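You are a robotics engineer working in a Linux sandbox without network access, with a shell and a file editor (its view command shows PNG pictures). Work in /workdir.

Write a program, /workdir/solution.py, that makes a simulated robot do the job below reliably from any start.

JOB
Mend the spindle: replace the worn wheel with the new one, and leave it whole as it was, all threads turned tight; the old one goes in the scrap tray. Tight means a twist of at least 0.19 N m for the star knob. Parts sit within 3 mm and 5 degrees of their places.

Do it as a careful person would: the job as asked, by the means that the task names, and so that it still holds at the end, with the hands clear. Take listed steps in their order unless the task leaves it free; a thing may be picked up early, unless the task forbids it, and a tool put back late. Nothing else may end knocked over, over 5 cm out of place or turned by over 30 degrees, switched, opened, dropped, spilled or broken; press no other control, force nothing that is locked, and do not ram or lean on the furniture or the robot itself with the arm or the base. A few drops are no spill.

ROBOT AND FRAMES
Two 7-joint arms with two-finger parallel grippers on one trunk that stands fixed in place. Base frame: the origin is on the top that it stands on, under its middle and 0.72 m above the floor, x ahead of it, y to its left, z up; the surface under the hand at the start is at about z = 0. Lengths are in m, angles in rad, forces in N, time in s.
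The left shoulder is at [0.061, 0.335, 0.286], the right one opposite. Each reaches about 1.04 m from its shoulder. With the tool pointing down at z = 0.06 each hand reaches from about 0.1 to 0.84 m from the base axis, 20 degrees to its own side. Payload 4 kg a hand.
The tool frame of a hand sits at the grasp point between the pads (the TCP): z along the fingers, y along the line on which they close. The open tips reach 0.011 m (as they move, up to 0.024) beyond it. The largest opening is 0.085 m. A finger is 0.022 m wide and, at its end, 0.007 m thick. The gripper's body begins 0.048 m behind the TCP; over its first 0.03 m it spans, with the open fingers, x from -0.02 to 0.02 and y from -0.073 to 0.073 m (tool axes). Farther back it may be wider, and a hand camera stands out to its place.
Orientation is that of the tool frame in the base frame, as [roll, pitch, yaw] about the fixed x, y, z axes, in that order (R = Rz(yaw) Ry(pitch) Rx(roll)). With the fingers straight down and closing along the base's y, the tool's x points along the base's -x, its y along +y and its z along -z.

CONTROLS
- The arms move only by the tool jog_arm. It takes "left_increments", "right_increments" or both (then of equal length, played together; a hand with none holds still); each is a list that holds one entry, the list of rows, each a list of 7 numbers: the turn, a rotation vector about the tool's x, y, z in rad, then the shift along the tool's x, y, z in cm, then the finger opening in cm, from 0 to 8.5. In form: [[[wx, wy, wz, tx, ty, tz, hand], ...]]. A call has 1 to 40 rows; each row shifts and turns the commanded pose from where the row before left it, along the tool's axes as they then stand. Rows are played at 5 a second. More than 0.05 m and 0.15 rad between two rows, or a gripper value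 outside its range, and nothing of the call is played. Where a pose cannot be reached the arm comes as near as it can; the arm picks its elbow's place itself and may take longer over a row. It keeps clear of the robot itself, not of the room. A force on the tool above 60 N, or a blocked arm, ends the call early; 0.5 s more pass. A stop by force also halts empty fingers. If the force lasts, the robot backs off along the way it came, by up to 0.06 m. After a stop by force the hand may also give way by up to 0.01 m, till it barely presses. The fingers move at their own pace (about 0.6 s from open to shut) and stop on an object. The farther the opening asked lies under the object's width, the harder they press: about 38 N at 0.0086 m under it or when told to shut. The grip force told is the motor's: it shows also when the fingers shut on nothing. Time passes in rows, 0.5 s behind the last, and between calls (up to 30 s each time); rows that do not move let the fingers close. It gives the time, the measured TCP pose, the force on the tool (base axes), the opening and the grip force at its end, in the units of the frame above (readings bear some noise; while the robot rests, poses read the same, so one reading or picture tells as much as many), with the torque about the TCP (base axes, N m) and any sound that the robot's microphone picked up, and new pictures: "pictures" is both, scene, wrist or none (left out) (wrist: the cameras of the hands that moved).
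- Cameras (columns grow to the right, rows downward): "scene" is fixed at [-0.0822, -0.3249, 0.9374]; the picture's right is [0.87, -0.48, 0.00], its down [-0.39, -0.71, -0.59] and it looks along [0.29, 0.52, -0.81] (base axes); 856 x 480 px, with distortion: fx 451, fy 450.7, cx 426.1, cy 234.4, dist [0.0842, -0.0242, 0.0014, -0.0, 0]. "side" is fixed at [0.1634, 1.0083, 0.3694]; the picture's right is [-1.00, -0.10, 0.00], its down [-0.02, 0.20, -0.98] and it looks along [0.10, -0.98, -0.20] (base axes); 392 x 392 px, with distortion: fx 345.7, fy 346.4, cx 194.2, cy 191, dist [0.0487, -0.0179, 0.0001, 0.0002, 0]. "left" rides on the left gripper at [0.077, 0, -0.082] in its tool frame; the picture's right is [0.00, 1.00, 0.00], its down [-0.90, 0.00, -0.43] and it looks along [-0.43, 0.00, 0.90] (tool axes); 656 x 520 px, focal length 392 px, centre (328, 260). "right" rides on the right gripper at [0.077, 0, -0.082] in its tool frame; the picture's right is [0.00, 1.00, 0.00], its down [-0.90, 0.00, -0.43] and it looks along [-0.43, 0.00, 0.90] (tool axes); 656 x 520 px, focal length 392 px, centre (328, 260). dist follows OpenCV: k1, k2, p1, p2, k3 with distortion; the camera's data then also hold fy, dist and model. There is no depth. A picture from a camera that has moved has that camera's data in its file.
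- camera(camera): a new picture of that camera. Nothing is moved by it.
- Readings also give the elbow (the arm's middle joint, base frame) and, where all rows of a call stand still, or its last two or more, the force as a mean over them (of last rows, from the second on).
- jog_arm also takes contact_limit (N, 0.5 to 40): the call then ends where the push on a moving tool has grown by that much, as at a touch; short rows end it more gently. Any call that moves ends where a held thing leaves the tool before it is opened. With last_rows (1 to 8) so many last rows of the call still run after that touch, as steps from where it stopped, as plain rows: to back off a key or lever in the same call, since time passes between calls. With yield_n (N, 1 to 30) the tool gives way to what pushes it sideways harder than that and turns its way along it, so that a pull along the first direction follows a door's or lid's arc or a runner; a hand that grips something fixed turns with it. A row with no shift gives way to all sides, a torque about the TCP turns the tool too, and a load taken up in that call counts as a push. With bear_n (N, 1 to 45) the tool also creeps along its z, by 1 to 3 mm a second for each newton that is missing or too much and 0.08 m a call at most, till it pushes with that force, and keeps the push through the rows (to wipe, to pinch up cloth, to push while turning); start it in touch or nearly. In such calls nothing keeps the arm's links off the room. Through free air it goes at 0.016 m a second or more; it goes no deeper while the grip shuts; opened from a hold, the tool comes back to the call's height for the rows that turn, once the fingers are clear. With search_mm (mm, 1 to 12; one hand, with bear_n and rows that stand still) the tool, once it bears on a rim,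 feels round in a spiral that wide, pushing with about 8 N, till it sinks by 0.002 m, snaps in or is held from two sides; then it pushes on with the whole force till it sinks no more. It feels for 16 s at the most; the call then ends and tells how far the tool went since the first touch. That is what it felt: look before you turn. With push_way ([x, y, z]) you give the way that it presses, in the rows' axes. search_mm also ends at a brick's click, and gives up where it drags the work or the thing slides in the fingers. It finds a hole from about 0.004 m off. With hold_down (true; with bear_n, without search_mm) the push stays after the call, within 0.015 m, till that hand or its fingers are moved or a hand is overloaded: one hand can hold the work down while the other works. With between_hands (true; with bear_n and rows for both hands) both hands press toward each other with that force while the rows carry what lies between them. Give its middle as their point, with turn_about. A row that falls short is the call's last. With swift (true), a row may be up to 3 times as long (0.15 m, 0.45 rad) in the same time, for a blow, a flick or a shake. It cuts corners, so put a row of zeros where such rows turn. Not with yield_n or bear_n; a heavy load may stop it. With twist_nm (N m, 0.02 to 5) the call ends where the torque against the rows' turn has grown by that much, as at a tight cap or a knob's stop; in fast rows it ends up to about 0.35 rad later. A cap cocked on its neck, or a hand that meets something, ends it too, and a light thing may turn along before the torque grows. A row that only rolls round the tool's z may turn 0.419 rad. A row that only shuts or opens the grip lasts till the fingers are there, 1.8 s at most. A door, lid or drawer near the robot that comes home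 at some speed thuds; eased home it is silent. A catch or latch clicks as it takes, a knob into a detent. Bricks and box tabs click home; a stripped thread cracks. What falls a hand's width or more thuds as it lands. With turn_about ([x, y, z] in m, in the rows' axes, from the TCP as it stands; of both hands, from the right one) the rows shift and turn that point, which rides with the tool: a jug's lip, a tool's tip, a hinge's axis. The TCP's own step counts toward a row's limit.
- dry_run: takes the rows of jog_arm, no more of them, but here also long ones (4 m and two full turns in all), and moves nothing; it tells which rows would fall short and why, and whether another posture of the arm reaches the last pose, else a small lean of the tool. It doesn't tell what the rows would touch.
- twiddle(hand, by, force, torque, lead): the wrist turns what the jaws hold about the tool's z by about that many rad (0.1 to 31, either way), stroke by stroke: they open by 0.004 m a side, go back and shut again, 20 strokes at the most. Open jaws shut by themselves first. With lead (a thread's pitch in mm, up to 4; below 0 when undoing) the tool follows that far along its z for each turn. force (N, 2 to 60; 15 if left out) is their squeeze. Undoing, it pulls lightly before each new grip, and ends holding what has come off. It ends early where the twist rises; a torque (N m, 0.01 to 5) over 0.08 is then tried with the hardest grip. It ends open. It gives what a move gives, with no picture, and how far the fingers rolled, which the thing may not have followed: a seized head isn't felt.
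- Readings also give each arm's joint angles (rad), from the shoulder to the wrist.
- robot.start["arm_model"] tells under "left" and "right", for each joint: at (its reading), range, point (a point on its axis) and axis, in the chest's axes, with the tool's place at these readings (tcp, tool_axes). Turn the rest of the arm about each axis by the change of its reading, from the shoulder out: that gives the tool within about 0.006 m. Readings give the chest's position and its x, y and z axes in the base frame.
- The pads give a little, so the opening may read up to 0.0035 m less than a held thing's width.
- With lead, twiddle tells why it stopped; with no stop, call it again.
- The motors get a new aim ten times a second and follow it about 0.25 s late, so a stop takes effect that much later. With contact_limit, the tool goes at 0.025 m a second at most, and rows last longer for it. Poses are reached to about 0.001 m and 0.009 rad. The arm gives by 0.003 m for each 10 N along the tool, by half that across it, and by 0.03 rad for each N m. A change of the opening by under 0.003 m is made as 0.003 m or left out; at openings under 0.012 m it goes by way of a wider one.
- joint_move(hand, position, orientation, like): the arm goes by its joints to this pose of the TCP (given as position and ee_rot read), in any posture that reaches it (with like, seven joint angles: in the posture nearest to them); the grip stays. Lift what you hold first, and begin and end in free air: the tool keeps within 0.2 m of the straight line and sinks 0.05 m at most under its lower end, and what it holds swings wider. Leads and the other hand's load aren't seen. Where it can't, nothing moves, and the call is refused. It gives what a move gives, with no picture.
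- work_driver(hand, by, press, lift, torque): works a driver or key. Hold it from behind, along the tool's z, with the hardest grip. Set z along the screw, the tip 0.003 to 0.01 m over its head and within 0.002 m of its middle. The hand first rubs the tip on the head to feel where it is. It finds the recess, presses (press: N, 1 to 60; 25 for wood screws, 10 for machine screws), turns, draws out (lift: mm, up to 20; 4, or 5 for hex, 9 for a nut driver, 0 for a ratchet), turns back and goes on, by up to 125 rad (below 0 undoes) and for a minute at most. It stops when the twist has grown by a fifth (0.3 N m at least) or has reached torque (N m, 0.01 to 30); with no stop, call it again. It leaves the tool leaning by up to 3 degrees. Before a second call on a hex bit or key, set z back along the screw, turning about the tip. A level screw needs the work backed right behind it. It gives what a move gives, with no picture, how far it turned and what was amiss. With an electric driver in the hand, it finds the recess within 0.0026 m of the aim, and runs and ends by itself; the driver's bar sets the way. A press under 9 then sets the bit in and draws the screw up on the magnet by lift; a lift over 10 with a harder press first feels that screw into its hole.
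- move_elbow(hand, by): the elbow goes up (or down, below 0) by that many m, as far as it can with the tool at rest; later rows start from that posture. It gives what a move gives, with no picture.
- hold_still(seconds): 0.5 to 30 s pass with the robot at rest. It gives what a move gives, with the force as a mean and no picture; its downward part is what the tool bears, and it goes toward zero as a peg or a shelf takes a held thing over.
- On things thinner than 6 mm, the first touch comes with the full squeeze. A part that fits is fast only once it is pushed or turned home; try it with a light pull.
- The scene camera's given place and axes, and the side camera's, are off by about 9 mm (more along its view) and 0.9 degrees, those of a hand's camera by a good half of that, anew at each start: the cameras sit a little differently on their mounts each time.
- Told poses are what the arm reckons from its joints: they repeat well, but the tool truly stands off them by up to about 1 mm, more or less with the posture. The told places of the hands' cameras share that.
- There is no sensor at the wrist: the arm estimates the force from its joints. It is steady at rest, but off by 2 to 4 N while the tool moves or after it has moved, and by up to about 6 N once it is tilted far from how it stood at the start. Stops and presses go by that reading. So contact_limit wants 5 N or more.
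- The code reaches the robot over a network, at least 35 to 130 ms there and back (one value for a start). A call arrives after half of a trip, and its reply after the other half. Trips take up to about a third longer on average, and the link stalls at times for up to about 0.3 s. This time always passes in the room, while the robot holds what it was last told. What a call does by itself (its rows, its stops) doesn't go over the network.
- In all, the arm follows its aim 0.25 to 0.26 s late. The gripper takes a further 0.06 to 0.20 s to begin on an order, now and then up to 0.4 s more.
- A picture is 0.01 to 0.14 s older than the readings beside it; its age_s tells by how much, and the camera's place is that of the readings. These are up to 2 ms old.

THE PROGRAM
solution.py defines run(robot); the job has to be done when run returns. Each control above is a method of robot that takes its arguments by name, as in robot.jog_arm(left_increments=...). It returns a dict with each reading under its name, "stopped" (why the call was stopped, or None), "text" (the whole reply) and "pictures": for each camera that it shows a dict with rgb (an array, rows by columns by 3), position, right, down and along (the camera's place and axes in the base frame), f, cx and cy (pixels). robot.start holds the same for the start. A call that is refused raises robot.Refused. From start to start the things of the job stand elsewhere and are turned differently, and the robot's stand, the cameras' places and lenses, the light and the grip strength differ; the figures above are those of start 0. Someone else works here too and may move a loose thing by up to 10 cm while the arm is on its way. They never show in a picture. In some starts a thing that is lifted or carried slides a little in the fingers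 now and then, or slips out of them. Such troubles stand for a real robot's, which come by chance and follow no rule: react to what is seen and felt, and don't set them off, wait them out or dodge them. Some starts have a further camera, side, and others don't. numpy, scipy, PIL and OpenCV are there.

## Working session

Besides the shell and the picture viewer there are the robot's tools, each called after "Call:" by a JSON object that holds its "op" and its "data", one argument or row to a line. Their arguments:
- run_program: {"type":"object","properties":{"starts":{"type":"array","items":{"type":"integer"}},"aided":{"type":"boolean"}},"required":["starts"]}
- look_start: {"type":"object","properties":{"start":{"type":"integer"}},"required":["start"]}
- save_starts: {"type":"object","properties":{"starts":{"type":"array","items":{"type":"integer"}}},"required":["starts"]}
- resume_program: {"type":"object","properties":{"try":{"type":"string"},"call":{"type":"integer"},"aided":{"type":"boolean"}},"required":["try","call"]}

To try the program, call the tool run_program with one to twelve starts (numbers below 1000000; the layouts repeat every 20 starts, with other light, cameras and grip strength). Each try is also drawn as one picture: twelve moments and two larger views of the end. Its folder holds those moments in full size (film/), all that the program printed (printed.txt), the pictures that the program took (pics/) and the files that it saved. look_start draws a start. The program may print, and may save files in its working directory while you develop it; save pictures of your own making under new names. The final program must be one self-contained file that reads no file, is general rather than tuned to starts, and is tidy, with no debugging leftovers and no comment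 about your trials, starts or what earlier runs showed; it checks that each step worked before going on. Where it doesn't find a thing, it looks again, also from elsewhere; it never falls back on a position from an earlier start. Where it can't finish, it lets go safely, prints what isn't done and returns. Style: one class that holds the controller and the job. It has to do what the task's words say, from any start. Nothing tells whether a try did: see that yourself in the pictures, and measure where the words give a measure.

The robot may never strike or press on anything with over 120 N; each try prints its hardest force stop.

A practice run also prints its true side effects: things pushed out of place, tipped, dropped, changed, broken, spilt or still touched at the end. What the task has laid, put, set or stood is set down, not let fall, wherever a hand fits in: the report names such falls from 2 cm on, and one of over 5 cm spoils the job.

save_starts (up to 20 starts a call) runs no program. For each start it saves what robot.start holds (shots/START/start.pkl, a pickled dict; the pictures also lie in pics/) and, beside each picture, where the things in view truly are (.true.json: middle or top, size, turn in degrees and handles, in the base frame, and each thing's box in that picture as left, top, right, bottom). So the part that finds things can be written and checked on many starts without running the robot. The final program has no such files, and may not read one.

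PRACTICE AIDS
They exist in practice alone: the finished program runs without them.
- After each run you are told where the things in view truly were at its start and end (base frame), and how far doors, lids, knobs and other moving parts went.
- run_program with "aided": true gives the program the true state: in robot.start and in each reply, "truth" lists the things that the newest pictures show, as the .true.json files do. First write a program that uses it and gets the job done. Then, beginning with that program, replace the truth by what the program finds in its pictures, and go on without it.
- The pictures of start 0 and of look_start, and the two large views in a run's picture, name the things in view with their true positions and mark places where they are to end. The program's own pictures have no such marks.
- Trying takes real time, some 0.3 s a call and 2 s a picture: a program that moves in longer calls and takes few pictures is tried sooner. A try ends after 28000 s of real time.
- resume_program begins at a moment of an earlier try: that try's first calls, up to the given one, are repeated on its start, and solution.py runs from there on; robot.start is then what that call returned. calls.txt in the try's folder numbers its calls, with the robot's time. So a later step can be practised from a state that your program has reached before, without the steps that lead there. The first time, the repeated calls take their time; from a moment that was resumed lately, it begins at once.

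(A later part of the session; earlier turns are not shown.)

```bash
cd /workdir; sed -n 900,1420p dev/main.py
```

```text
                best = np.unravel_index(cost.argmin(), cost.shape)
                if np.isfinite(cost[best]):
                    yield np.r_[GRID[best], 0.026]
                    cost[self.around(GRID[best], 0.045)] = np.inf
                    ruled_out |= self.around(GRID[best], 0.04)

    def search(self, part):
        """Looks for a part that isn't where it was expected, and puts it on the map."""
        last = self.loose.pop(part.name, None)
        points = chain([np.r_[last.middle[:2], 0.026]] if last else [],
                       self.leads(part, self.tool()[0]))
        self.set_jaws(WIDE_OPEN)
        self.go_home()
        if not any(self.examine(part, point) for point in points):
            raise LookupError(f'the {part.name} is nowhere to be seen')

    # ---------------------------------------------------------------- taking parts

    def grips(self, part):
        """The ways in which the hand in use could take a loose part. One that has tumbled is best
        taken at a tilt from which the hand can swing it upright."""
        pose = self.loose[part.name]
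        standing = pose.axis[2] > 0.6
        heading = np.arctan2(pose.axis[1], pose.axis[0])
        if standing:
            width, waist, depth = part.width, part.grip - 0.016, 0.016
        else:
            width, waist, depth = 2 * part.radius, part.waist, 0.004
        yaws = heading + np.arange(0, 2 * np.pi, np.pi / 10)
        yaws = yaws[abs(np.sin(yaws - heading)) * np.linalg.norm(pose.axis[:2]) < 0.35]
        ways = [(tilt, yaws if pose.tumbled else None, width)
                for tilt in (0.0, 0.3, -0.3, 0.6, -0.6, *(() if standing else TILT_RANGE))]
        if abs(pose.axis[2]) < 0.3:
            ways.append((0.0, [heading - np.pi / 2, heading + np.pi / 2], part.height))
        for tilt, yaws, span in ways:
            self.opening[self.hand] = span + PLAY
            for grip in self.stances_at(pose.base + waist * pose.axis, np.array([0, 0, depth]),
                                        tilt, yaws, part.name):
                x, y, z = self.attitude(grip.stance).T @ pose.axis
                swing, askew = (np.arctan2(x, -z), abs(y)) if span == width else (0.0, 1.0)
                if part.reversible and not standing:
                    swing = (swing + 1.4) % np.pi - 1.4
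                grip.hand, grip.width, grip.swing = self.hand, span, np.clip(swing, *TILT_RANGE)
                grip.cost += (6 * abs(swing - grip.swing) + 3 * bool(tilt) * standing + abs(tilt)
                              + 2.8 * (self.hand != self.main) + 10 * askew
                              + 4 * sum(np.allclose(grip.stance, stance, atol=0.2)
                                        for stance in self.failed))
                yield grip

    def plan_grip(self, part, barred):
        """Picks the best grip that an arm can get to, and makes that hand the one in use."""
        active, grips = self.hand, []
        for self.hand in HANDS:
            opening = self.opening[self.hand]
            grips += [grip for grip in self.grips(part) if (grip.hand, grip.stance[4]) not in barred]
            self.opening[self.hand] = opening
        self.hand = active
        trials = [(grip.cost + 5 * (not slack), slack, grip)
                  for grip in grips for slack in (0.012, 0.0)]
        for _, slack, grip in sorted(trials, key=lambda trial: trial[0]):
            self.use(grip.hand)
            self.opening[self.hand] = grip.width + PLAY
            if self.can_go(grip.stance, slack):
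                return grip
        raise RuntimeError(f'no hand can get at the {part.name}')

    def approach_loose(self, part, barred):
        """Brings the open fingers just over a loose part, following it if it has been moved."""
        for _ in range(4):
            grip, pose = self.plan_grip(part, barred), self.loose[part.name]
            above = grip.stance[2] + part.height + 0.002
            if pose.tumbled:
                self.travel(self.drawn_back(grip.stance, grip.stance[2] + 2 * part.radius))
                return grip
            for move, z, within in [(self.travel, HOVER, 0.02), (self.shift, above, 0.008)]:
                move(self.drawn_back(grip.stance, z))
                view, (*xy, base) = self.look(), self.loose[part.name].base
                found = self.measure(view, part, xy, base, within)
                if found is None:
                    raise RuntimeError(f'the {part.name} is not where it was')
                grip.stance[:2] += found[:2] - xy
                self.put_on_map(part, found)
                if np.linalg.norm(found[:2] - xy) > within:
                    break
            else:
                self.shift(self.drawn_back(grip.stance, above))
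                return grip
        raise RuntimeError(f'the {part.name} does not stay put')

    def grip(self, part, stance, width):
        """Lowers the open fingers round a part and shuts them on it."""
        self.failed.append(stance)
        if self.feel_to(stance) > stance[2] + 0.003:
            raise RuntimeError(f'the fingers met something beside the {part.name}')
        self.settle(stance)
        self.set_jaws(width - SQUEEZE)
        if not self.jaws_span(width):
            raise RuntimeError(f'the fingers missed the {part.name}')
        self.failed.clear()

    def take_loose(self, part, barred):
        grip = self.approach_loose(part, barred)
        self.grip(part, grip.stance, grip.width)
        pose, (position, axes) = self.loose.pop(part.name), self.tool()
        middle, axis = axes.T @ (pose.middle - position), axes.T @ pose.axis
        if grip.width != part.height:  # the jaws square it up
            axis = axis * [1, 0, 1] / np.hypot(axis[0], axis[2])
        if part.reversible and self.attitude([0, 0, 0, 0, grip.swing])[2] @ axis < 0:
            axis = -axis
        self.held = Record(part=part, width=grip.width, offset=middle - axis * part.height / 2,
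                           axis=axis, tilt=grip.swing, tumbled=pose.tumbled)
        self.place[part.name] = 'hand'
        if not self.held.tumbled:
            self.note_grip()
        self.rise(LOW, 0.015)

    def take_mounted(self, part):
        height = self.inspect_spindle(part)
        if height is None:
            raise RuntimeError(f'the {part.name} is not on the spindle')
        self.opening[self.hand] = part.width + PLAY
        stance = self.at_spindle(part.seat + part.grip + (height if height > 0.003 else 0))
        self.shift(self.drawn_back(stance, stance[2] + 0.028))
        self.grip(part, stance, part.width)
        if part is KNOB:
            self.unscrew()
        self.held = Record(part=part, width=part.width, offset=part.grip * UP, axis=-UP, tilt=0.0,
                           tumbled=False)
        self.place[part.name] = 'hand'
        self.lift_off_shaft()

    def lift_off_shaft(self):
        self.shift(self.stance(z=SHAFT_TOP + 0.015 + self.held.part.grip), 0.012)

    def twiddle(self, turn, torque):
        """One go of turning the knob on its thread; returns why it ended early, or ''."""
        self.reading = self.robot.twiddle(hand=self.hand, by=turn, force=20, torque=torque,
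                                          lead=float(np.copysign(PITCH_MM, turn)))
        return self.reading['stopped'] or ''

    def follow_knob(self):
        """Sets the open fingers level with the knob; returns how far it is above its seat."""
        self.opening[self.hand] = KNOB.width + PLAY
        height = self.height_on_spindle(KNOB)
        if height is None:
            raise RuntimeError('the star knob is not on the spindle')
        self.settle(np.array([*self.spindle, KNOB.seat + KNOB.grip + height, self.stance()[3], 0]))
        return height

    def lifts_off(self):
        """Tries the gripped knob with a light, steady pull."""
        start = self.tool()[0][2]
        self.jog([self.row(advance=-0.001)] * 4 + [self.row()] * 2)
        if self.tool()[0][2] > start + 0.0025 and self.jaws_span(KNOB.width):
            return True
        self.jog([self.row(advance=0.002)] * 2)
        return False

    def unscrew(self):
        """Turns the gripped knob off its thread, and ends holding it."""
        height = self.tool()[0][2] - KNOB.seat - KNOB.grip
        for _ in range(16):
            left = (THREAD_DEPTH - height) * 1000 / PITCH_MM * 2 * np.pi
            if left < 2.5:
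                self.set_jaws(KNOB.width - SQUEEZE)
                if self.lifts_off():
                    return
            if 'come off' in self.twiddle(-float(np.clip(left, 1.0, 2 * np.pi)), 0.6):
                self.opening[self.hand] = KNOB.width - SQUEEZE
                return
            height = self.follow_knob()
        raise RuntimeError('the star knob does not come off')

    # ---------------------------------------------------------------- putting parts

    def over_shaft(self, base):
        """The stance that holds the part upright on the spindle's axis, its underside at base."""
        stance = self.at_spindle(base)
        stance[:3] -= self.attitude(stance) @ self.held.offset
        return stance

    def free_spots(self):
        """Bare places near the spindle that both hands can reach, the best first."""
        room = self.inset(self.table)
        for pose in self.loose.values():
            room = np.minimum(room, np.linalg.norm(GRID - pose.middle[:2], axis=-1) - 0.03)
        room = np.minimum(room, np.linalg.norm(GRID - self.tray.centre, axis=-1) - 0.07)
        cost = np.linalg.norm(GRID - self.spindle, axis=-1) + 6 * np.maximum(0.06 - room, 0)
        cost += 6 * np.maximum(0.19 - np.linalg.norm(GRID, axis=-1), 0)
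        for hand in {self.hand, self.main} if self.held.part is not WORN else HANDS:
            far = np.linalg.norm(GRID - self.shoulder[hand][:2], axis=-1)
            cost += 6 * np.maximum(abs(far - 0.45) - 0.16, 0)
        cost[room < 0.04] = np.inf
        for _ in range(16):
            best = np.unravel_index(cost.argmin(), cost.shape)
            if np.isfinite(cost[best]):
                yield GRID[best]
            cost[self.around(GRID[best], 0.05)] = np.inf

    def bring_over(self, xy, tilt):
        """Carries the held part over a place. Returns the stance that will set it down there, or
        None if the hand can't get there."""
        held = self.held
        rise = (self.attitude([0, 0, 0, 0, tilt]) @ held.axis)[2]
        middle = np.r_[xy, self.ground(xy[None])[0] + self.sag(held.part, rise) + 0.003]
        offset = held.offset + held.axis * held.part.height / 2
        for option in self.stances_at(middle, offset, tilt)[:6]:
            if self.can_go(option.stance, 0.005):
                self.travel(self.drawn_back(option.stance, LOW))
                return option.stance
        return None

    def set_down(self, stance):
        """Lowers the held part till it touches and lets go; False if something is in the way."""
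        held = self.held
        if self.feel_to(stance - [0, 0, 0.012, 0, 0]) > stance[2] + 0.008:
            self.rise(LOW, 0.015)
            return False
        self.check_hold()
        self.put_on_map(held.part, np.r_[self.held_base()[:2], 0.0]
                        + UP * self.ground(self.held_base()[None, :2]))
        if held.tumbled:
            self.place[held.part.name] = None
        self.let_go()
        return True

    def let_go(self):
        """Opens the fingers a little and draws them clear."""
        held, self.held = self.held, None
        self.set_jaws(held.width + (PLAY if held.tumbled else 0.012))
        self.rise()

    def put_on_table(self):
        """Sets the held part on a free spot, as nearly upright as the arm can."""
        for share in (1.0, 0.8, 0.5) if abs(self.held.tilt) > 0.1 else (1.0,):
            for xy in self.free_spots():
                stance = self.bring_over(xy, share * self.held.tilt)
                if stance is not None:
                    if self.set_down(stance):
                        return
                    self.table[self.around(xy, 0.03)] = False
        raise RuntimeError(f'there is no place to set the {self.held.part.name} down')

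    def tray_in_place(self):
        """Whether what shows of the tray past the held part agrees with the map."""
        plan = self.plan(self.look(), TRAY_RIM)
        seen = (plan != UNSEEN) & self.around(self.tray.centre, 0.11)
        wrong = self.within(self.tray, GRID[seen]) != (plan[seen] == YELLOW)
        return wrong.sum() < 0.1 * seen.sum()

    def put_in_tray(self):
        """Returns False if the part must be gripped anew for that."""
        stance = self.bring_over(self.tray.centre, self.held.tilt)
        if stance is not None and not self.tray_in_place():
            self.locate_tray()
            stance = self.bring_over(self.tray.centre, self.held.tilt)
        return stance is not None and self.set_down(stance)

    def put_on_spindle(self):
        """Slips the held part on the shaft; returns False if it must be gripped anew for that."""
        part = self.held.part
        if self.hand != self.main or abs(self.held.tilt) > 0.02:
            return False
        self.travel(self.over_shaft(SHAFT_TOP + 0.015))
        self.note_slide()
        self.settle(self.over_shaft(SHAFT_TOP + 0.005))
        if not self.slip_on(part.seat + (THREAD_DEPTH if part is KNOB else 0)):
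            self.lift_off_shaft()
            return False
        self.place[part.name] = 'spindle'
        if part is KNOB:
            self.held = None
            self.screw_down()
            self.rise()
        else:
            self.let_go()
        return True

    def slip_on(self, rest):
        """Lowers the held part to its rest on the shaft, feeling about where it catches."""
        for _ in range(3):
            self.feel_to(self.stance() + [0, 0, rest - 0.004 - self.held_base()[2], 0, 0])
            self.check_hold()
            if self.held_base()[2] < rest + 0.0025:
                return True
            self.jog([self.row()] * 5, bear_n=TOUCH_N, search_mm=3)
            self.note_slide()
            if self.held_base()[2] < rest + 0.0025:
                return True
        return False

    def screw_down(self):
        """Runs the knob down its thread and turns it tight."""
        for _ in range(10):
            stop = self.twiddle(2 * np.pi, 0.3)
            if self.follow_knob() < 0.0012 and stop and self.tighten():
                return
        raise RuntimeError('the star knob does not come tight')

    def tighten(self):
        """Turns the knob on by small steps; returns whether the wrist felt it firm on its seat."""
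        stance = self.stance()
        stance[3] = self.at_spindle(HOVER)[3] + 0.6
        self.shift(stance + [0, 0, 0, 0.05, 0])
        self.settle(stance)
        idle = self.reading[self.hand + '_torque'][2]
        self.set_jaws(KNOB.width - SQUEEZE)
        twist = 0.0
        for _ in range(30):
            self.jog([self.row(roll=0.04)])
            twist = self.reading[self.hand + '_torque'][2] - idle
            if twist > TIGHT_NM:
                break
        self.set_jaws(KNOB.width + PLAY)
        return twist > TIGHT_NM

    # ---------------------------------------------------------------- the job

    def is_at(self, part, goal):
        """Whether a part has arrived, as a fresh picture shows it."""
        if self.place[part.name] != goal:
            return False
        if goal == 'spindle':
            height = self.inspect_spindle(part)
            if height is None:
                raise RuntimeError(f'the {part.name} is not on the spindle')
            return abs(height) < 0.003
        *xy, base = self.loose[part.name].base
        found = self.measure(self.look(), part, xy, base, 0.015)
        if found is None:
            raise RuntimeError(f'the {part.name} is not where it was put')
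        if goal == 'tray':
            self.locate_tray()
        self.put_on_map(part, found)
        return self.place[part.name] == goal

    def may_stay(self, part, attempt):
        """Whether a part found where it was to go can be left as it lies: on the table if it is
        out of the way, in the tray only if the fingers have failed to set it there properly."""
        if self.place[part.name] == 'table':
            return np.linalg.norm(self.loose[part.name].middle[:2] - self.spindle) > 0.08
        return self.place[part.name] == 'tray' and attempt > ATTEMPTS / 2

    def back_off(self):
        """After a mishap: keeps what is still held, else opens the fingers, and rises."""
        if self.held and not self.jaws_span(self.held.width):
            self.place[self.held.part.name] = None
            self.held = None
        if not self.held:
            self.set_jaws(max(self.reading[self.hand + '_grip_width'] + 0.012, self.opening[self.hand]))
        with suppress(RuntimeError):
            self.rise(step=0.015)

    def carry(self, part, goal):
        """Gets a part to the 'table', the 'tray' or the 'spindle', by way of the table if need be."""
        barred = set()
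        for attempt in range(ATTEMPTS):
            try:
                if self.place[part.name] is None:
                    self.search(part)
                    if self.place[part.name] == goal and self.may_stay(part, attempt):
                        return
                if self.place[part.name] == 'spindle':
                    self.take_mounted(part)
                elif not self.held:
                    self.take_loose(part, barred)
                if self.held.tumbled or goal == 'table':
                    self.put_on_table()
                elif not (self.put_on_spindle() if goal == 'spindle' else self.put_in_tray()):
                    if goal == 'tray':
                        barred.add((self.hand, round(self.held.tilt, 1)))
                    self.put_on_table()
                if self.is_at(part, goal):
                    return
            except RuntimeError as trouble:
                print(f'{part.name}: {trouble}')
                self.back_off()
                if not self.held:
                    self.place[part.name] = None
        raise RuntimeError(f'the {part.name} could not be got to the {goal}')

    def stand_clear(self):
        """Sets down what is still held and parks the hand."""
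        with suppress(RuntimeError, self.robot.Refused):
            self.back_off()
            if self.held:
                self.put_on_table()
            self.travel(self.home())

    def mend(self):
        steps = [(KNOB, 'table'), (FLANGE, 'table'), (WORN, 'tray'),
                 (NEW, 'spindle'), (FLANGE, 'spindle'), (KNOB, 'spindle')]
        try:
            for picture in self.robot.start['pictures'].values():
                self.note_table(self.view_of(picture))
            for self.hand in HANDS:
                self.go_home()
            self.survey()
            self.choose_main_hand()
            with suppress(RuntimeError):
                self.calibrate(next(hand for hand in HANDS if hand != self.main))
            self.calibrate(self.main)
            self.survey()
            while steps:
                self.carry(*steps[0])
                steps.pop(0)
            print('The spindle is mended and the worn wheel is in the scrap tray.')
        except (RuntimeError, LookupError, self.robot.Refused) as trouble:
            print(f'Stopped: {trouble}. Not done:',
                  ', '.join(f'{part.name} to the {goal}' for part, goal in steps))
        self.stand_clear()


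def run(robot):
    SpindleMender(robot).mend()
```

```bash
cd /workdir; cat dev/tail.py; echo ------; cat dev/d3.py; echo -----; cat dev/d5.py; echo ----; cat ev.sh; cat dev/ed.py; cat ana.py | head -60
```

```text
# ======================= dev harness =======================
import builtins, time, traceback, pickle
np.set_printoptions(precision=4, suppress=True, linewidth=200)
LOG = open('log.txt', 'w')
def log(*a): builtins.print(*a, file=LOG, flush=True)
def print(*a, **k):
    builtins.print(*a, **k); log('PRINT', *a)
class Spy:
    def __init__(s, robot):
        s._r = robot; s.start = robot.start; s.Refused = robot.Refused; s.n = 0; s.truth = {}; s.t = 0; s.m = None
        s._note(robot.start)
    def _note(s, r):
        s.t = r.get('time_s', s.t)
        for x in r.get('truth') or []:
            if 'centre' in x:
                new = (np.array(x['centre']), x['tilt'], x['yaw']); old = s.truth.get(x['name'])
                held = s.m and s.m.held and s.m.held.part.name == x['name']
                if old and not held and (np.linalg.norm(old[0] - new[0]) > 0.004 or abs(old[1] - new[1]) > 4):
                    log('   !!MOVED', x['name'], old, '->', new)
                s.truth[x['name']] = new
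    def __getattr__(s, name):
        f = getattr(s._r, name)
        def call(**k):
            s.n += 1
            try: r = f(**k)
            except s.Refused as e:
                log(f'  #{s.n} {name} REFUSED', str(e)[:200]); raise
            s._note(r)
            if name == 'dry_run':
                if 'every row' not in r['text']: log(f'  #{s.n} dry:', r['text'][11:130].replace('\n', ' '))
            elif name != 'camera':
                h = k.get('hand') or ('left' if 'left_increments' in k else 'right')
                extra = [x for x in r['text'].split('\n') if not x.startswith(('left_', 'right_', 'time_s', 'chest')) and 'joints allow' not in x]
                ih = ''
                if s.m.held and s.m.held.part.name in s.truth:
                    c, tl, _ = s.truth[s.m.held.part.name]
                    R = Rotation.from_euler('xyz', r[h + '_ee_rot']).as_matrix()
                    ih = f" inhand={(R.T @ (c - r[h + '_position']) * 1000).round(1)} tilt={tl}"
                log(f"  #{s.n} t={s.t:.0f} {name[:4]} {h[0]} p={np.array(r[h + '_position'])} w={r[h + '_grip_width']} F={r[h + '_contact_force']} Tz={r[h + '_torque'][2]} q={np.round(r[h + '_joint angles'], 1)} er={s.m.leeway[s.m.cells(r[h + '_elbow'])]:.2f}{ih}", extra or '')
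            return r
        return call
def brief(v):
    if isinstance(v, Record):
        if hasattr(v, 'colour') and hasattr(v, 'name'): return v.name
        if hasattr(v, 'shade'): return 'view'
        if hasattr(v, 'share'): return f'fit {v.values} share {v.share:.2f}'
        return str({k: brief(x) for k, x in vars(v).items()})
    if callable(v) or hasattr(v, '__next__') or (isinstance(v, np.ndarray) and v.size > 12): return '.'
    return str(v)
def traced(name):
    f = getattr(SpindleMender, name)
    def g(self, *a, **k):
        if name in ENTER: log(f'>{name}', *map(brief, a))
        out = f(self, *a, **k)
        if name not in ENTER or out is not None: log(f'<{name}', *([brief(x) for x in a if brief(x) not in ('.', 'view')][:1]), '=', brief(out))
        if name == 'match':
            tr = self.robot.truth.get(a[1].name); self.nm = getattr(self, 'nm', 0) + 1
            log('MATCH', a[1].name, len(a[0]), 'score %.2f' % out[2], 'tilt %.0f' % np.degrees(np.arccos(out[1][2])), 'true', tr and (tr[1], tr[0], ((out[0] - tr[0]) * 1000).round()))
            pickle.dump(dict(part=a[1].name, views=[Record(**{**vars(v), 'shade': (v.shade ** 2).astype(np.uint8), 'colour': v.colour.astype(np.uint8)}) for v in a[0]], point=a[2], truth=dict(self.robot.truth), out=out, loose=self.loose, spindle=self.spindle, plate=self.plate, tray=self.tray), open(f'ex_{self.nm}.pkl', 'wb'))
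        if name == 'calibrate': log('CAL', self.hand, self.mount[self.hand], 'spindle', self.spindle, 'true', self.robot.truth.get('star knob'))
        if name == 'survey': log('SURVEY', self.spindle, brief(self.tray), brief(self.plate), {k: v.base for k, v in self.loose.items()}, brief(self.leaflet), '\n  TRUE', self.robot.truth)
        if name in ('note_slide', 'note_grip'):
            h = self.held; p, R = self.tool(); tr = self.robot.truth.get(h.part.name)
            log('HELD', h.part.name, (h.offset * 1000).round(1), round(h.tilt, 3), 'true', tr and ((R.T @ (tr[0] - [0, 0, h.part.height / 2] - p) * 1000).round(1), tr[1]))
        return out
    setattr(SpindleMender, name, g)
ENTER = ['go_home', 'survey', 'calibrate', 'carry', 'take_loose', 'take_mounted', 'put_on_table', 'set_down', 'put_on_spindle', 'put_in_tray', 'note_grip', 'search', 'examine', 'tighten', 'back_off']
for _n in ENTER + ['measure', 'note_slide', 'tray_in_place', 'height_on_spindle', 'plan_grip', 'is_at', 'match']: traced(_n)
def run(robot):
    spy = Spy(robot); m = SpindleMender(spy); spy.m = m
    try:
        m.mend()
    except Exception:
        log(traceback.format_exc()); builtins.print('CRASH', traceback.format_exc()[-400:])
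    log('END t', spy.t, 'calls', spy.n, spy.truth)
------

class Slipper(SpindleMender):
    left = 4
    def jog(self, rows, **options):
        if not hasattr(self, 'rng'): self.rng = np.random.default_rng(int(abs(self.robot.start['pictures']['scene']['position'][0]) * 1e6))
        if self.held and self.left and len(rows) > 2 and not options and any(abs(r[3]) + abs(r[4]) + abs(r[5]) > 0.5 for r in rows) and self.rng.random() < min(0.45, 0.03 * len(rows)) * (1.5 if self.held.part is KNOB else 1):
            self.left -= 1
            k = self.rng.integers(1, min(len(rows), 35))
            rows = [list(r) for r in rows[:k + 2]]
            for r in rows[max(k - 1, 1):]: r[6] = self.held.width * 100 + 0.8
            super().jog(rows); super().jog([self.row(advance=-0.02)] * 0 + [[0, 0, 0, 0, 0, 0, 8.0]] * 2)
            log('SIMSLIP', self.held.part.name, self.tool()[0])
            return 'simulated slip'
        return super().jog(rows, **options)
def run(robot):
    spy = Spy(robot); m = Slipper(spy); spy.m = m
    try: m.mend()
    except Exception:
        log(traceback.format_exc()); builtins.print('CRASH', traceback.format_exc()[-400:])
    log('END t', spy.t, 'calls', spy.n, spy.truth)
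-----

class Placer(SpindleMender):
    def carry(self, part, goal):
        rng = np.random.default_rng(int(abs(self.robot.start['pictures']['scene']['position'][0]) * 1e5))
        if part is WORN: raise LookupError('end')
        super().carry(part, 'table')
        for t1, t2, where in ([(0, 0, 'p'), (-0.85, 1.15, 'p'), (-0.6, 1.0, 'p')] if part is KNOB else [(0, 0, 't'), (-0.85, 1.15, 't')]):
            try:
                self.force = t1
                try: self.take_loose(part, set())
                finally: self.force = None
                h = self.held
                for _ in range(40):
                    xy = self.spindle + (np.array([rng.choice([-1, 1]) * rng.uniform(0.048, 0.058), rng.uniform(-0.022, 0.022)])) @ self.plate.axes
                    if where == 't': xy = self.tray.centre + rng.uniform(-0.025, 0.025, 2)
                    for up in (0.028, 0.04, 0.052):
                        opts = self.stances_at(np.r_[xy, up], h.offset + h.axis * part.height / 2, t2)
                        if opts: break
                    st = next((o.stance for o in opts[:4] if o.cost < 4 and self.can_go(o.stance)), None)
                    if st is not None: break
                else: print('no drop'); self.put_on_table(); st = None
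                if st is not None:
                    self.travel(self.drawn_back(st, LOW)); self.feel_to(st - [0, 0, 0.04, 0, 0]); self.held = None; self.set_jaws(h.width + 0.025); self.rise()
                    log('SIMSLIP', part.name, t1, t2, where)
                    if where == 'p': self.put_on_map(part, np.r_[xy, 0])
                    else: self.loose.pop(part.name, None)
                    self.place[part.name] = None
                super().carry(part, 'table')
            except RuntimeError as e:
                print('ERR', str(e)[:90]); self.back_off(); self.place[part.name] = None if not self.held else 'hand'; super().carry(part, 'table')
            for _ in range(3):
                if self.loose[part.name].tumbled: super().carry(part, 'table')
    force = None
    def grips(self, part):
        if self.force is None: yield from super().grips(part); return
        pose = self.loose[part.name]; self.opening[self.hand] = part.width + PLAY
        for g in self.stances_at(pose.base + (part.grip - 0.016) * UP * (0.75 if part is FLANGE else 1), np.array([0, 0, 0.016 if not self.force else 0.01]), self.force, None, part.name):
            g.hand, g.width, g.swing = self.hand, part.width, self.force
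            if part is FLANGE and self.force: g.stance[2] += 0.002
            yield g
def run(robot):
    spy = Spy(robot); m = Placer(spy); spy.m = m
    try: m.mend()
    except Exception:
        log(traceback.format_exc()); builtins.print('CRASH', traceback.format_exc()[-400:])
----
#!/bin/bash
# events of a run
for d in runs/$1_start*; do echo "== $d"; grep -E "^(SIMSLIP|MATCH|PRINT|<plan_grip|Trace)|leant|move " $d/log.txt | sed -E "s/array//g; s/ +/ /g; s/'cost.*'hand'//; s/<plan_grip/G/; s/\{'stance': //; s/the (left|right) hand stopped on its way//" | grep -v "simulated slip" | cut -c1-${2:-125}; done
import re
class Ed:
    def __init__(e,f='main.py'): e.f=f; e.s=open(f).read()
    def rep(e,a,b,n=1):
        assert e.s.count(a)==n or (n==0 and a in e.s),(e.s.count(a),a[:70])
        e.s=e.s.replace(a,b)
    def method(e,name,new):
        m=re.search(r'(    @staticmethod\n)?    def '+name+r'\(.*?(?=\n    def |\n    @staticmethod|\n    # ---|\n\ndef run)',e.s,re.S)
        assert m,name
        e.s=e.s[:m.start()]+new.strip('\n')+'\n'+e.s[m.end():] if new else e.s[:m.start()]+e.s[m.end()+1:]
    def save(e): open(e.f,'w').write(e.s)
import sys,re,glob,numpy as np
# usage: ana.py RUN [h]  -> slides, prints, held errors
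for d in sorted(glob.glob(f'runs/{sys.argv[1]}_start*'),key=lambda d:int(d.split('start')[1])):
    prev=None; out=[]; part=''; errs=[]
    for l in open(d+'/log.txt'):
        if l.startswith('>take'): prev=None; part=l.split()[1]
        m=re.search(r'#(\d+) t=(\d+) .*p=\[([^\]]*)\] w=([\d.]+).*inhand=\[([^\]]*)\] tilt=(\d+)',l)
        if m:
            v=np.array(m[5].split(),float); t=int(m[6])
            if prev is not None and (np.linalg.norm(v-prev[0])>1.9 or abs(t-prev[1])>2): out.append(f"  #{m[1]} {part} z={m[3].split()[2]} w={m[4]} {prev[0]}/{prev[1]} -> {v}/{t}")
            prev=(v,t)
        if l.startswith('PRINT') and 'mended' not in l: out.append('  '+l[6:110].strip())
        if l.startswith('CAL'):
            n=[float(x) for x in re.findall(r'-?\d+\.\d*',l)]; out.append(f'  CAL {l.split()[1]} err {((np.array(n[6:8])-n[8:10])*1000).round(1)}')
        if l.startswith('HELD') and len(sys.argv)>2: out.append('  '+re.sub(r' +',' ',l.replace('array','').strip())[5:150])
    print(d[5:]); print('\n'.join(out[:int(sys.argv[2]) if len(sys.argv)>2 else 14]))
```

```bash
cd /workdir; cp dev/main.py dev/main_026.py; cp dev/main.py solution.py
```

```text
(no output)
```

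Call:
{"op": "run_program", "data": {
  "starts": [74,75,76,77]
}}

```text
start 74: the program ran to its end; ended at 867 s after 445 calls; force stops 0; side effects: none; picture: runs/027_start74/film.png
truly, at the start (base frame, m): spacer ring middle [0.193, 0.02, 0.024], turned -90.0 degrees; new wheel middle [0.28, 0.185, 0.018], turned -25.0 degrees; clamping flange middle [0.193, 0.02, 0.071], turned -90.0 degrees; star knob middle [0.193, 0.02, 0.091], turned -90.0 degrees; worn wheel middle [0.193, 0.02, 0.046], turned -90.0 degrees; scrap tray top [0.218, -0.2, 0.004], turned -90.0 degrees; leaflet middle [0.522, 0.029, 0.133], turned -84.0 degrees; scrap tray middle [0.218, -0.2, 0.013], turned -90.0 degrees
truly, at the end (base frame, m): spacer ring middle [0.193, 0.02, 0.024], turned -91.0 degrees; new wheel middle [0.193, 0.02, 0.046], turned -23.0 degrees; clamping flange middle [0.193, 0.02, 0.071], turned -89.0 degrees; star knob middle [0.193, 0.02, 0.091], turned 145.0 degrees; worn wheel middle [0.219, -0.196, 0.022], turned -134.0 degrees; scrap tray top [0.218, -0.2, 0.004], turned -90.0 degrees
clamping flange: the clamping flange is not where it was
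The spindle is mended and the worn wheel is in the scrap tray.

start 75: the program ran to its end; ended at 828 s after 428 calls; force stops 0; side effects: none; picture: runs/027_start75/film.png
truly, at the start (base frame, m): spacer ring middle [0.243, -0.03, 0.024], turned -90.0 degrees; new wheel middle [0.353, 0.129, 0.018], turned 97.0 degrees; clamping flange middle [0.243, -0.03, 0.071], turned -90.0 degrees; star knob middle [0.243, -0.03, 0.091], turned -90.0 degrees; worn wheel middle [0.243, -0.03, 0.046], turned -90.0 degrees; scrap tray top [0.268, -0.25, 0.004], turned -90.0 degrees; leaflet middle [0.536, 0.082, 0.133], turned -81.0 degrees; scrap tray middle [0.268, -0.25, 0.013], turned -90.0 degrees
truly, at the end (base frame, m): spacer ring middle [0.243, -0.03, 0.024], turned -90.0 degrees; new wheel middle [0.243, -0.03, 0.046], turned 69.0 degrees; clamping flange middle [0.243, -0.03, 0.071], turned -103.0 degrees; star knob middle [0.243, -0.03, 0.091], turned 152.0 degrees; worn wheel middle [0.268, -0.246, 0.022], turned -114.0 degrees; scrap tray top [0.268, -0.25, 0.004], turned -90.0 degrees
clamping flange: the clamping flange is not where it was
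The spindle is mended and the worn wheel is in the scrap tray.

start 76: the program ran to its end; ended at 818 s after 380 calls; force stops 0; side effects: none; picture: runs/027_start76/film.png
truly, at the start (base frame, m): spacer ring middle [0.243, 0.02, 0.024], turned -90.0 degrees; new wheel middle [0.274, 0.31, 0.018], turned -110.0 degrees; clamping flange middle [0.243, 0.02, 0.071], turned -90.0 degrees; star knob middle [0.243, 0.02, 0.091], turned -90.0 degrees; worn wheel middle [0.243, 0.02, 0.046], turned -90.0 degrees; scrap tray top [0.268, -0.2, 0.004], turned -90.0 degrees; leaflet middle [0.53, 0.008, 0.133], turned -75.0 degrees; scrap tray middle [0.268, -0.2, 0.013], turned -90.0 degrees
truly, at the end (base frame, m): spacer ring middle [0.243, 0.02, 0.024], turned -90.0 degrees; new wheel middle [0.243, 0.019, 0.046], turned -111.0 degrees; clamping flange middle [0.243, 0.019, 0.071], turned -90.0 degrees; star knob middle [0.243, 0.02, 0.091], turned -27.0 degrees; worn wheel middle [0.267, -0.195, 0.022], turned -81.0 degrees; scrap tray top [0.268, -0.2, 0.004], turned -90.0 degrees
The spindle is mended and the worn wheel is in the scrap tray.

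start 77: the program ran to its end; ended at 870 s after 442 calls; force stops 0; side effects: none; picture: runs/027_start77/film.png
truly, at the start (base frame, m): spacer ring middle [0.243, 0.02, 0.024], turned -90.0 degrees; new wheel middle [0.217, 0.158, 0.018], turned -37.0 degrees; clamping flange middle [0.243, 0.02, 0.071], turned -90.0 degrees; star knob middle [0.243, 0.02, 0.091], turned -90.0 degrees; worn wheel middle [0.243, 0.02, 0.046], turned -90.0 degrees; scrap tray top [0.268, -0.2, 0.004], turned -90.0 degrees; leaflet middle [0.509, -0.059, 0.133], turned -107.0 degrees; scrap tray middle [0.268, -0.2, 0.013], turned -90.0 degrees
truly, at the end (base frame, m): spacer ring middle [0.243, 0.02, 0.024], turned -91.0 degrees; new wheel middle [0.242, 0.02, 0.046], turned -47.0 degrees; clamping flange middle [0.243, 0.019, 0.071], turned 26.0 degrees; star knob middle [0.243, 0.02, 0.091], turned 86.0 degrees; worn wheel middle [0.273, -0.197, 0.022], turned -120.0 degrees; scrap tray top [0.268, -0.2, 0.004], turned -90.0 degrees
clamping flange: the right hand stopped on its way: stopped in row 6 (right hand): the held thing left the tool; the commanded pose is now the measured one
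The spindle is mended and the worn wheel is in the scrap tray.
```

View /workdir/runs/027_start74/film.png

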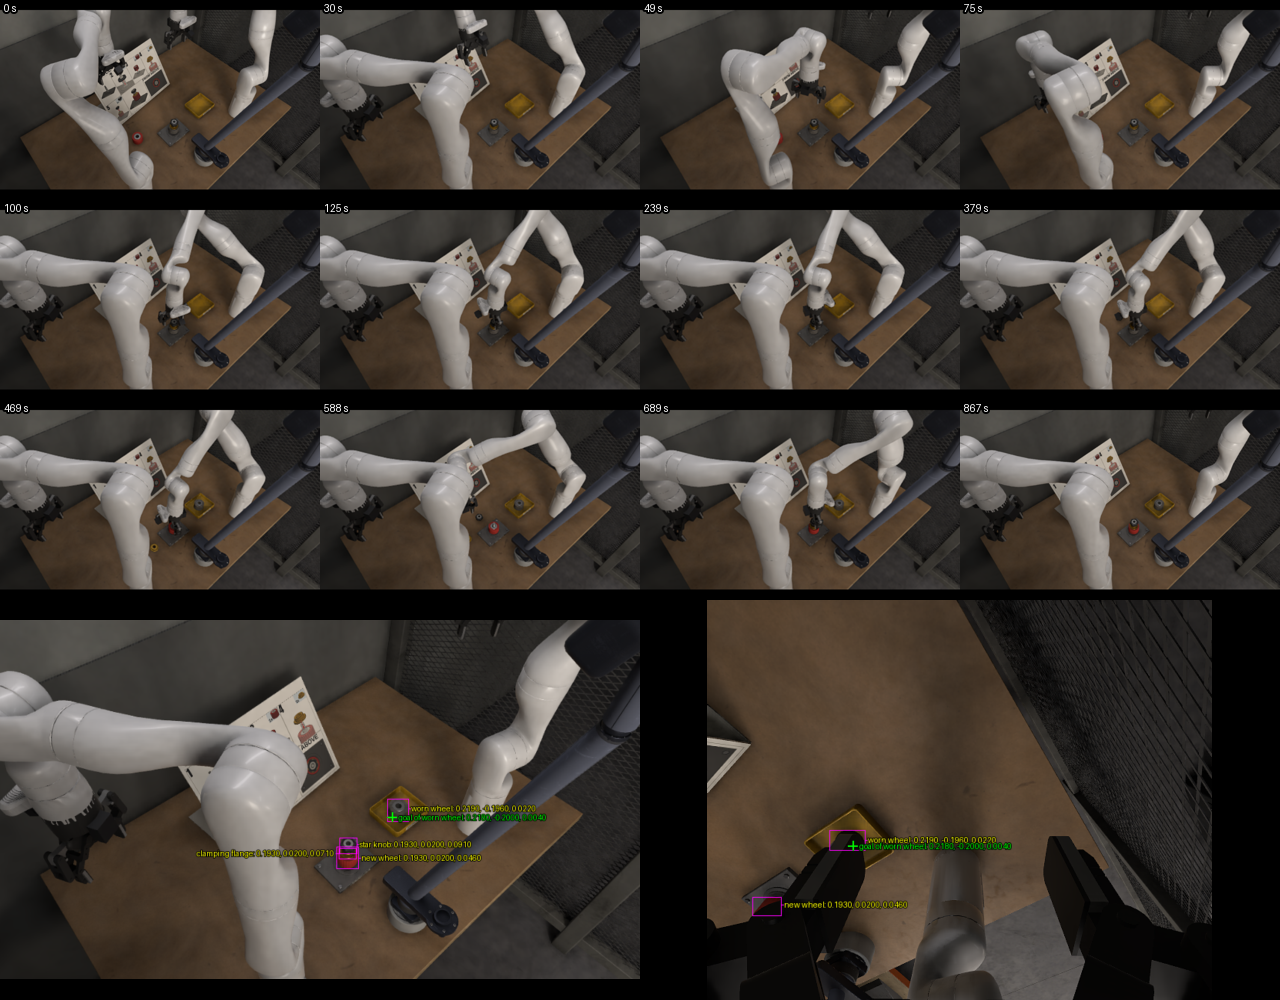

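```bash
cd /workdir; ls runs/027_start74 runs/027_start74/film | head -40; ls runs/027_start74/pics | wc -l; cat runs/027_start74/printed.txt; grep -c . runs/027_start74/calls.txt; tail -5 runs/027_start74/calls.txt | cut -c1-200
```

```text
runs/027_start74:
calls.txt
film
film.png
pics
printed.txt
solution.py

runs/027_start74/film:
00_0s.png
01_30s.png
02_49s.png
03_75s.png
04_100s.png
05_125s.png
06_239s.png
07_379s.png
08_469s.png
09_588s.png
10_689s.png
11_867s.png
144
clamping flange: the clamping flange is not where it was
The spindle is mended and the worn wheel is in the scrap tray.
445
441 861.1 s jog_arm
442 861.2 s dry_run
443 864.0 s jog_arm
444 866.0 s jog_arm
445 866.8 s jog_arm
```

```bash
cd /workdir; ls runs/027_start74/pics | grep png | tr '\n' ' ' | cut -c1-1500; echo; grep camera runs/027_start74/calls.txt | awk '{printf "%s:%s ", $1, $2}'
```

```text
000_left.png 000_right.png 000_scene.png 000_side.png 015_right.png 020_right.png 042_left.png 048_left.png 052_left.png 059_left.png 063_left.png 069_left.png 073_left.png 084_right.png 090_right.png 094_right.png 101_right.png 106_right.png 111_right.png 116_right.png 121_right.png 126_right.png 135_right.png 146_right.png 153_right.png 160_right.png 167_right.png 174_right.png 191_right.png 194_right.png 211_right.png 214_right.png 235_right.png 237_right.png 244_right.png 251_right.png 257_right.png 262_right.png 268_right.png 270_right.png 278_right.png 284_right.png 296_right.png 300_right.png 302_right.png 316_right.png 320_right.png 325_right.png 330_right.png 335_right.png 341_right.png 349_right.png 353_right.png 361_right.png 365_right.png 370_right.png 375_right.png 377_right.png 383_right.png 388_right.png 399_right.png 403_right.png 405_right.png 414_right.png 419_right.png 425_right.png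 432_right.png 438_right.png 445_right.png 452_right.png 459_right.png 478_right.png 

12:28.0 16:29.8 35:50.1 40:54.5 44:56.1 50:64.0 54:65.7 59:70.4 63:72.0 72:83.7 77:88.1 81:90.0 87:98.7 91:100.5 96:105.1 100:106.7 105:112.2 109:113.7 117:121.4 126:157.2 132:198.3 138:239.2 144:280.1 150:321.3 166:374.3 169:375.9 185:393.8 188:395.5 208:416.5 210:418.6 216:425.7 223:430.4 229:437.1 234:440.3 239:445.4 241:446.8 249:455.5 255:461.2 266:472.0 270:474.3 272:476.0 285:498.7 289:503.0 294:509.7 298:525.9 303:529.9 309:537.2 316:557.6 320:559.2 328:566.1 332:569.7 337:576.5 341:591.4 343:593.0 349:598.3 354:603.1 365:612.0 369:614.2 371:615.6 379:622.7 384:627.0 389:652.9 395:689.4 401:725.7 407:761.9 413:798.2 419:841.2 438:858.9 
```

```bash
cd /workdir; cat view.py | head -20; P=runs/027_start74/pics; python3 view.py 3 0.6 $P/191_right.png $P/211_right.png $P/214_right.png $P/316_right.png $P/320_right.png $P/325_right.png
```

```text
import cv2,numpy as np,sys
# usage: view.py cols scale file[:x0,y0,x1,y1] ...
cols=int(sys.argv[1]); sc=float(sys.argv[2]); ims=[]
for a in sys.argv[3:]:
    f,_,c=a.partition(':'); im=cv2.imread(f)
    if c:
        x0,y0,x1,y1=map(int,c.split(',')); im=im[y0:y1,x0:x1]
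    im=cv2.resize(im,None,fx=sc,fy=sc,interpolation=cv2.INTER_CUBIC if sc>1 else cv2.INTER_AREA)
    im=(255*(im/255.)**0.65).astype(np.uint8)
    cv2.putText(im,f.split('/')[-1][:-4],(3,14),0,0.45,(0,255,255),1)
    ims.append(im)
H=max(i.shape[0] for i in ims);W=max(i.shape[1] for i in ims)
ims=[cv2.copyMakeBorder(i,0,H-i.shape[0],0,W-i.shape[1],cv2.BORDER_CONSTANT) for i in ims]
while len(ims)%cols: ims.append(np.zeros_like(ims[0]))
cv2.imwrite('v.png',np.vstack([np.hstack(ims[k:k+cols]) for k in range(0,len(ims),cols)]))
```

View /workdir/v.png

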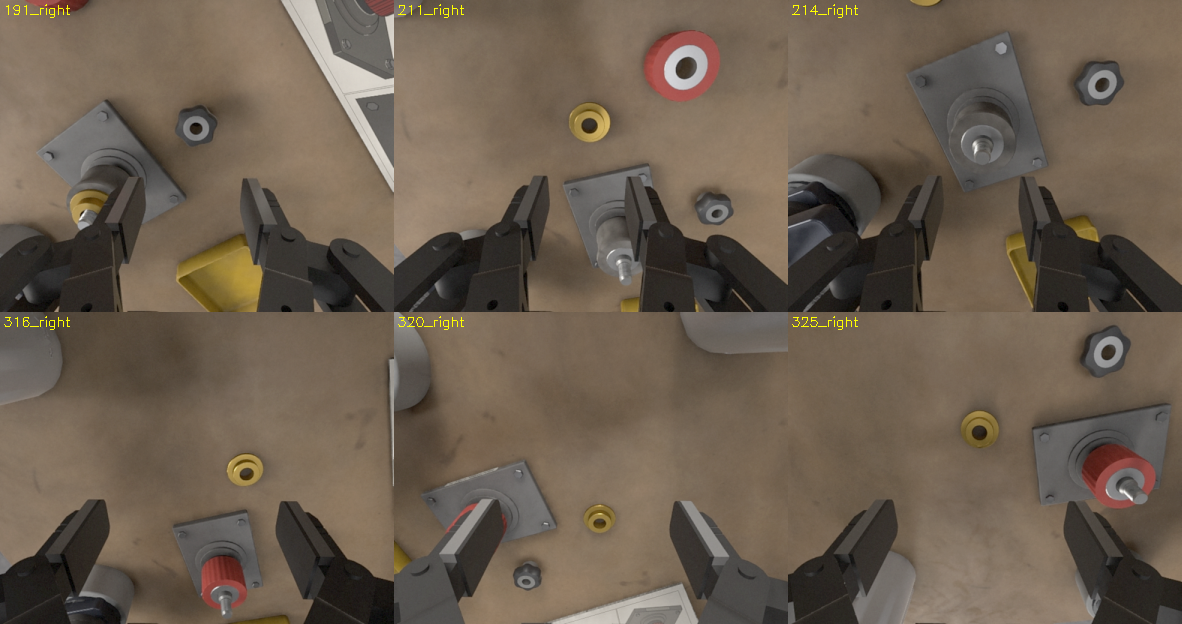

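```bash
cd /workdir; P=runs/027_start74/pics; python3 view.py 3 0.6 $P/268_right.png $P/270_right.png $P/278_right.png $P/284_right.png $P/296_right.png $P/300_right.png; sed -n '250,275p' runs/027_start74/calls.txt | tr '\n' ';'
```

```text
250 455.7 s dry_run;251 457.1 s jog_arm;252 457.2 s dry_run;253 460.4 s jog_arm;254 461.1 s jog_arm;255 461.2 s camera;256 462.2 s jog_arm;257 462.9 s jog_arm;258 463.7 s jog_arm;259 464.5 s jog_arm;260 468.3 s jog_arm;261 469.5 s jog_arm;262 469.6 s dry_run;263 471.1 s jog_arm;264 471.2 s dry_run;265 471.9 s jog_arm;266 472.0 s camera;267 472.4 s dry_run;268 472.4 s dry_run;269 474.2 s jog_arm;270 474.3 s camera;271 475.9 s jog_arm;272 476.0 s camera;273 477.4 s jog_arm;274 477.5 s dry_run;275 479.4 s jog_arm;
```

View /workdir/v.png

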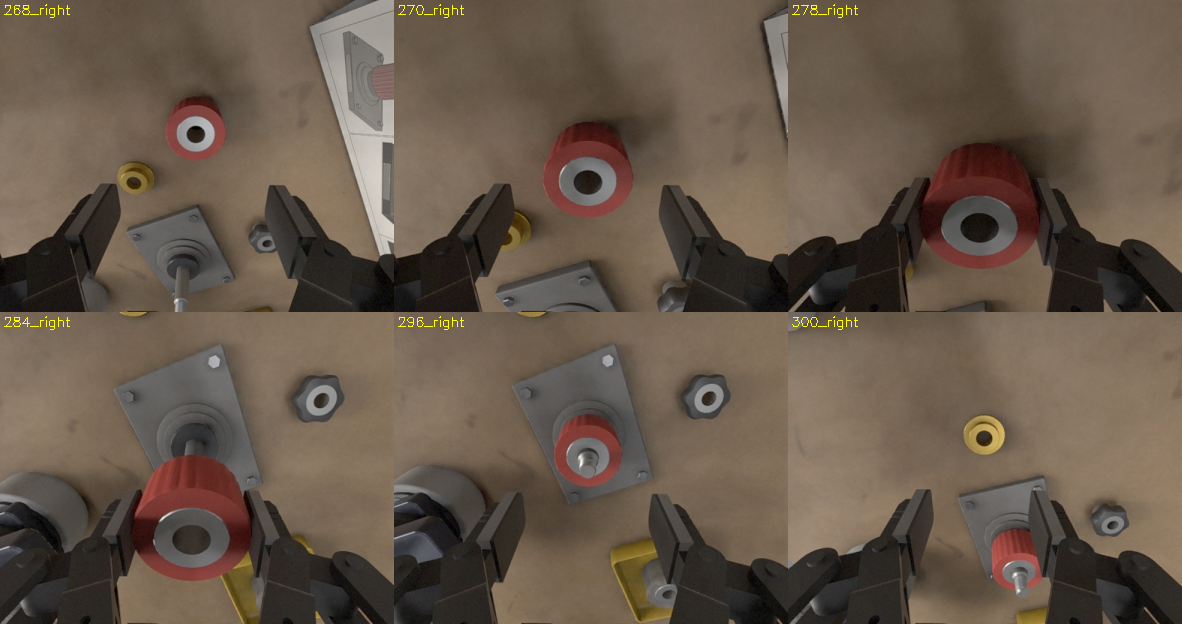

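```bash
cd /workdir; P=runs/027_start74/pics; ls runs/027_start75/pics | grep png | tr '\n' ' ' | cut -c400-1000; python3 view.py 3 1.5 $P/300_right.png:200,120,460,380 $P/302_right.png:200,150,460,410 $P/353_right.png:200,150,460,410
```

```text
g 190_left.png 193_left.png 207_left.png 210_left.png 224_left.png 229_left.png 233_left.png 237_left.png 239_left.png 248_left.png 254_left.png 265_left.png 269_left.png 272_left.png 284_left.png 289_left.png 297_left.png 302_left.png 307_left.png 314_left.png 318_left.png 323_left.png 336_left.png 341_left.png 349_left.png 356_left.png 358_left.png 366_left.png 372_left.png 383_left.png 387_left.png 390_left.png 398_left.png 403_left.png 411_left.png 415_left.png 422_left.png 428_left.png 434_left.png 441_left.png 461_left.png 
```

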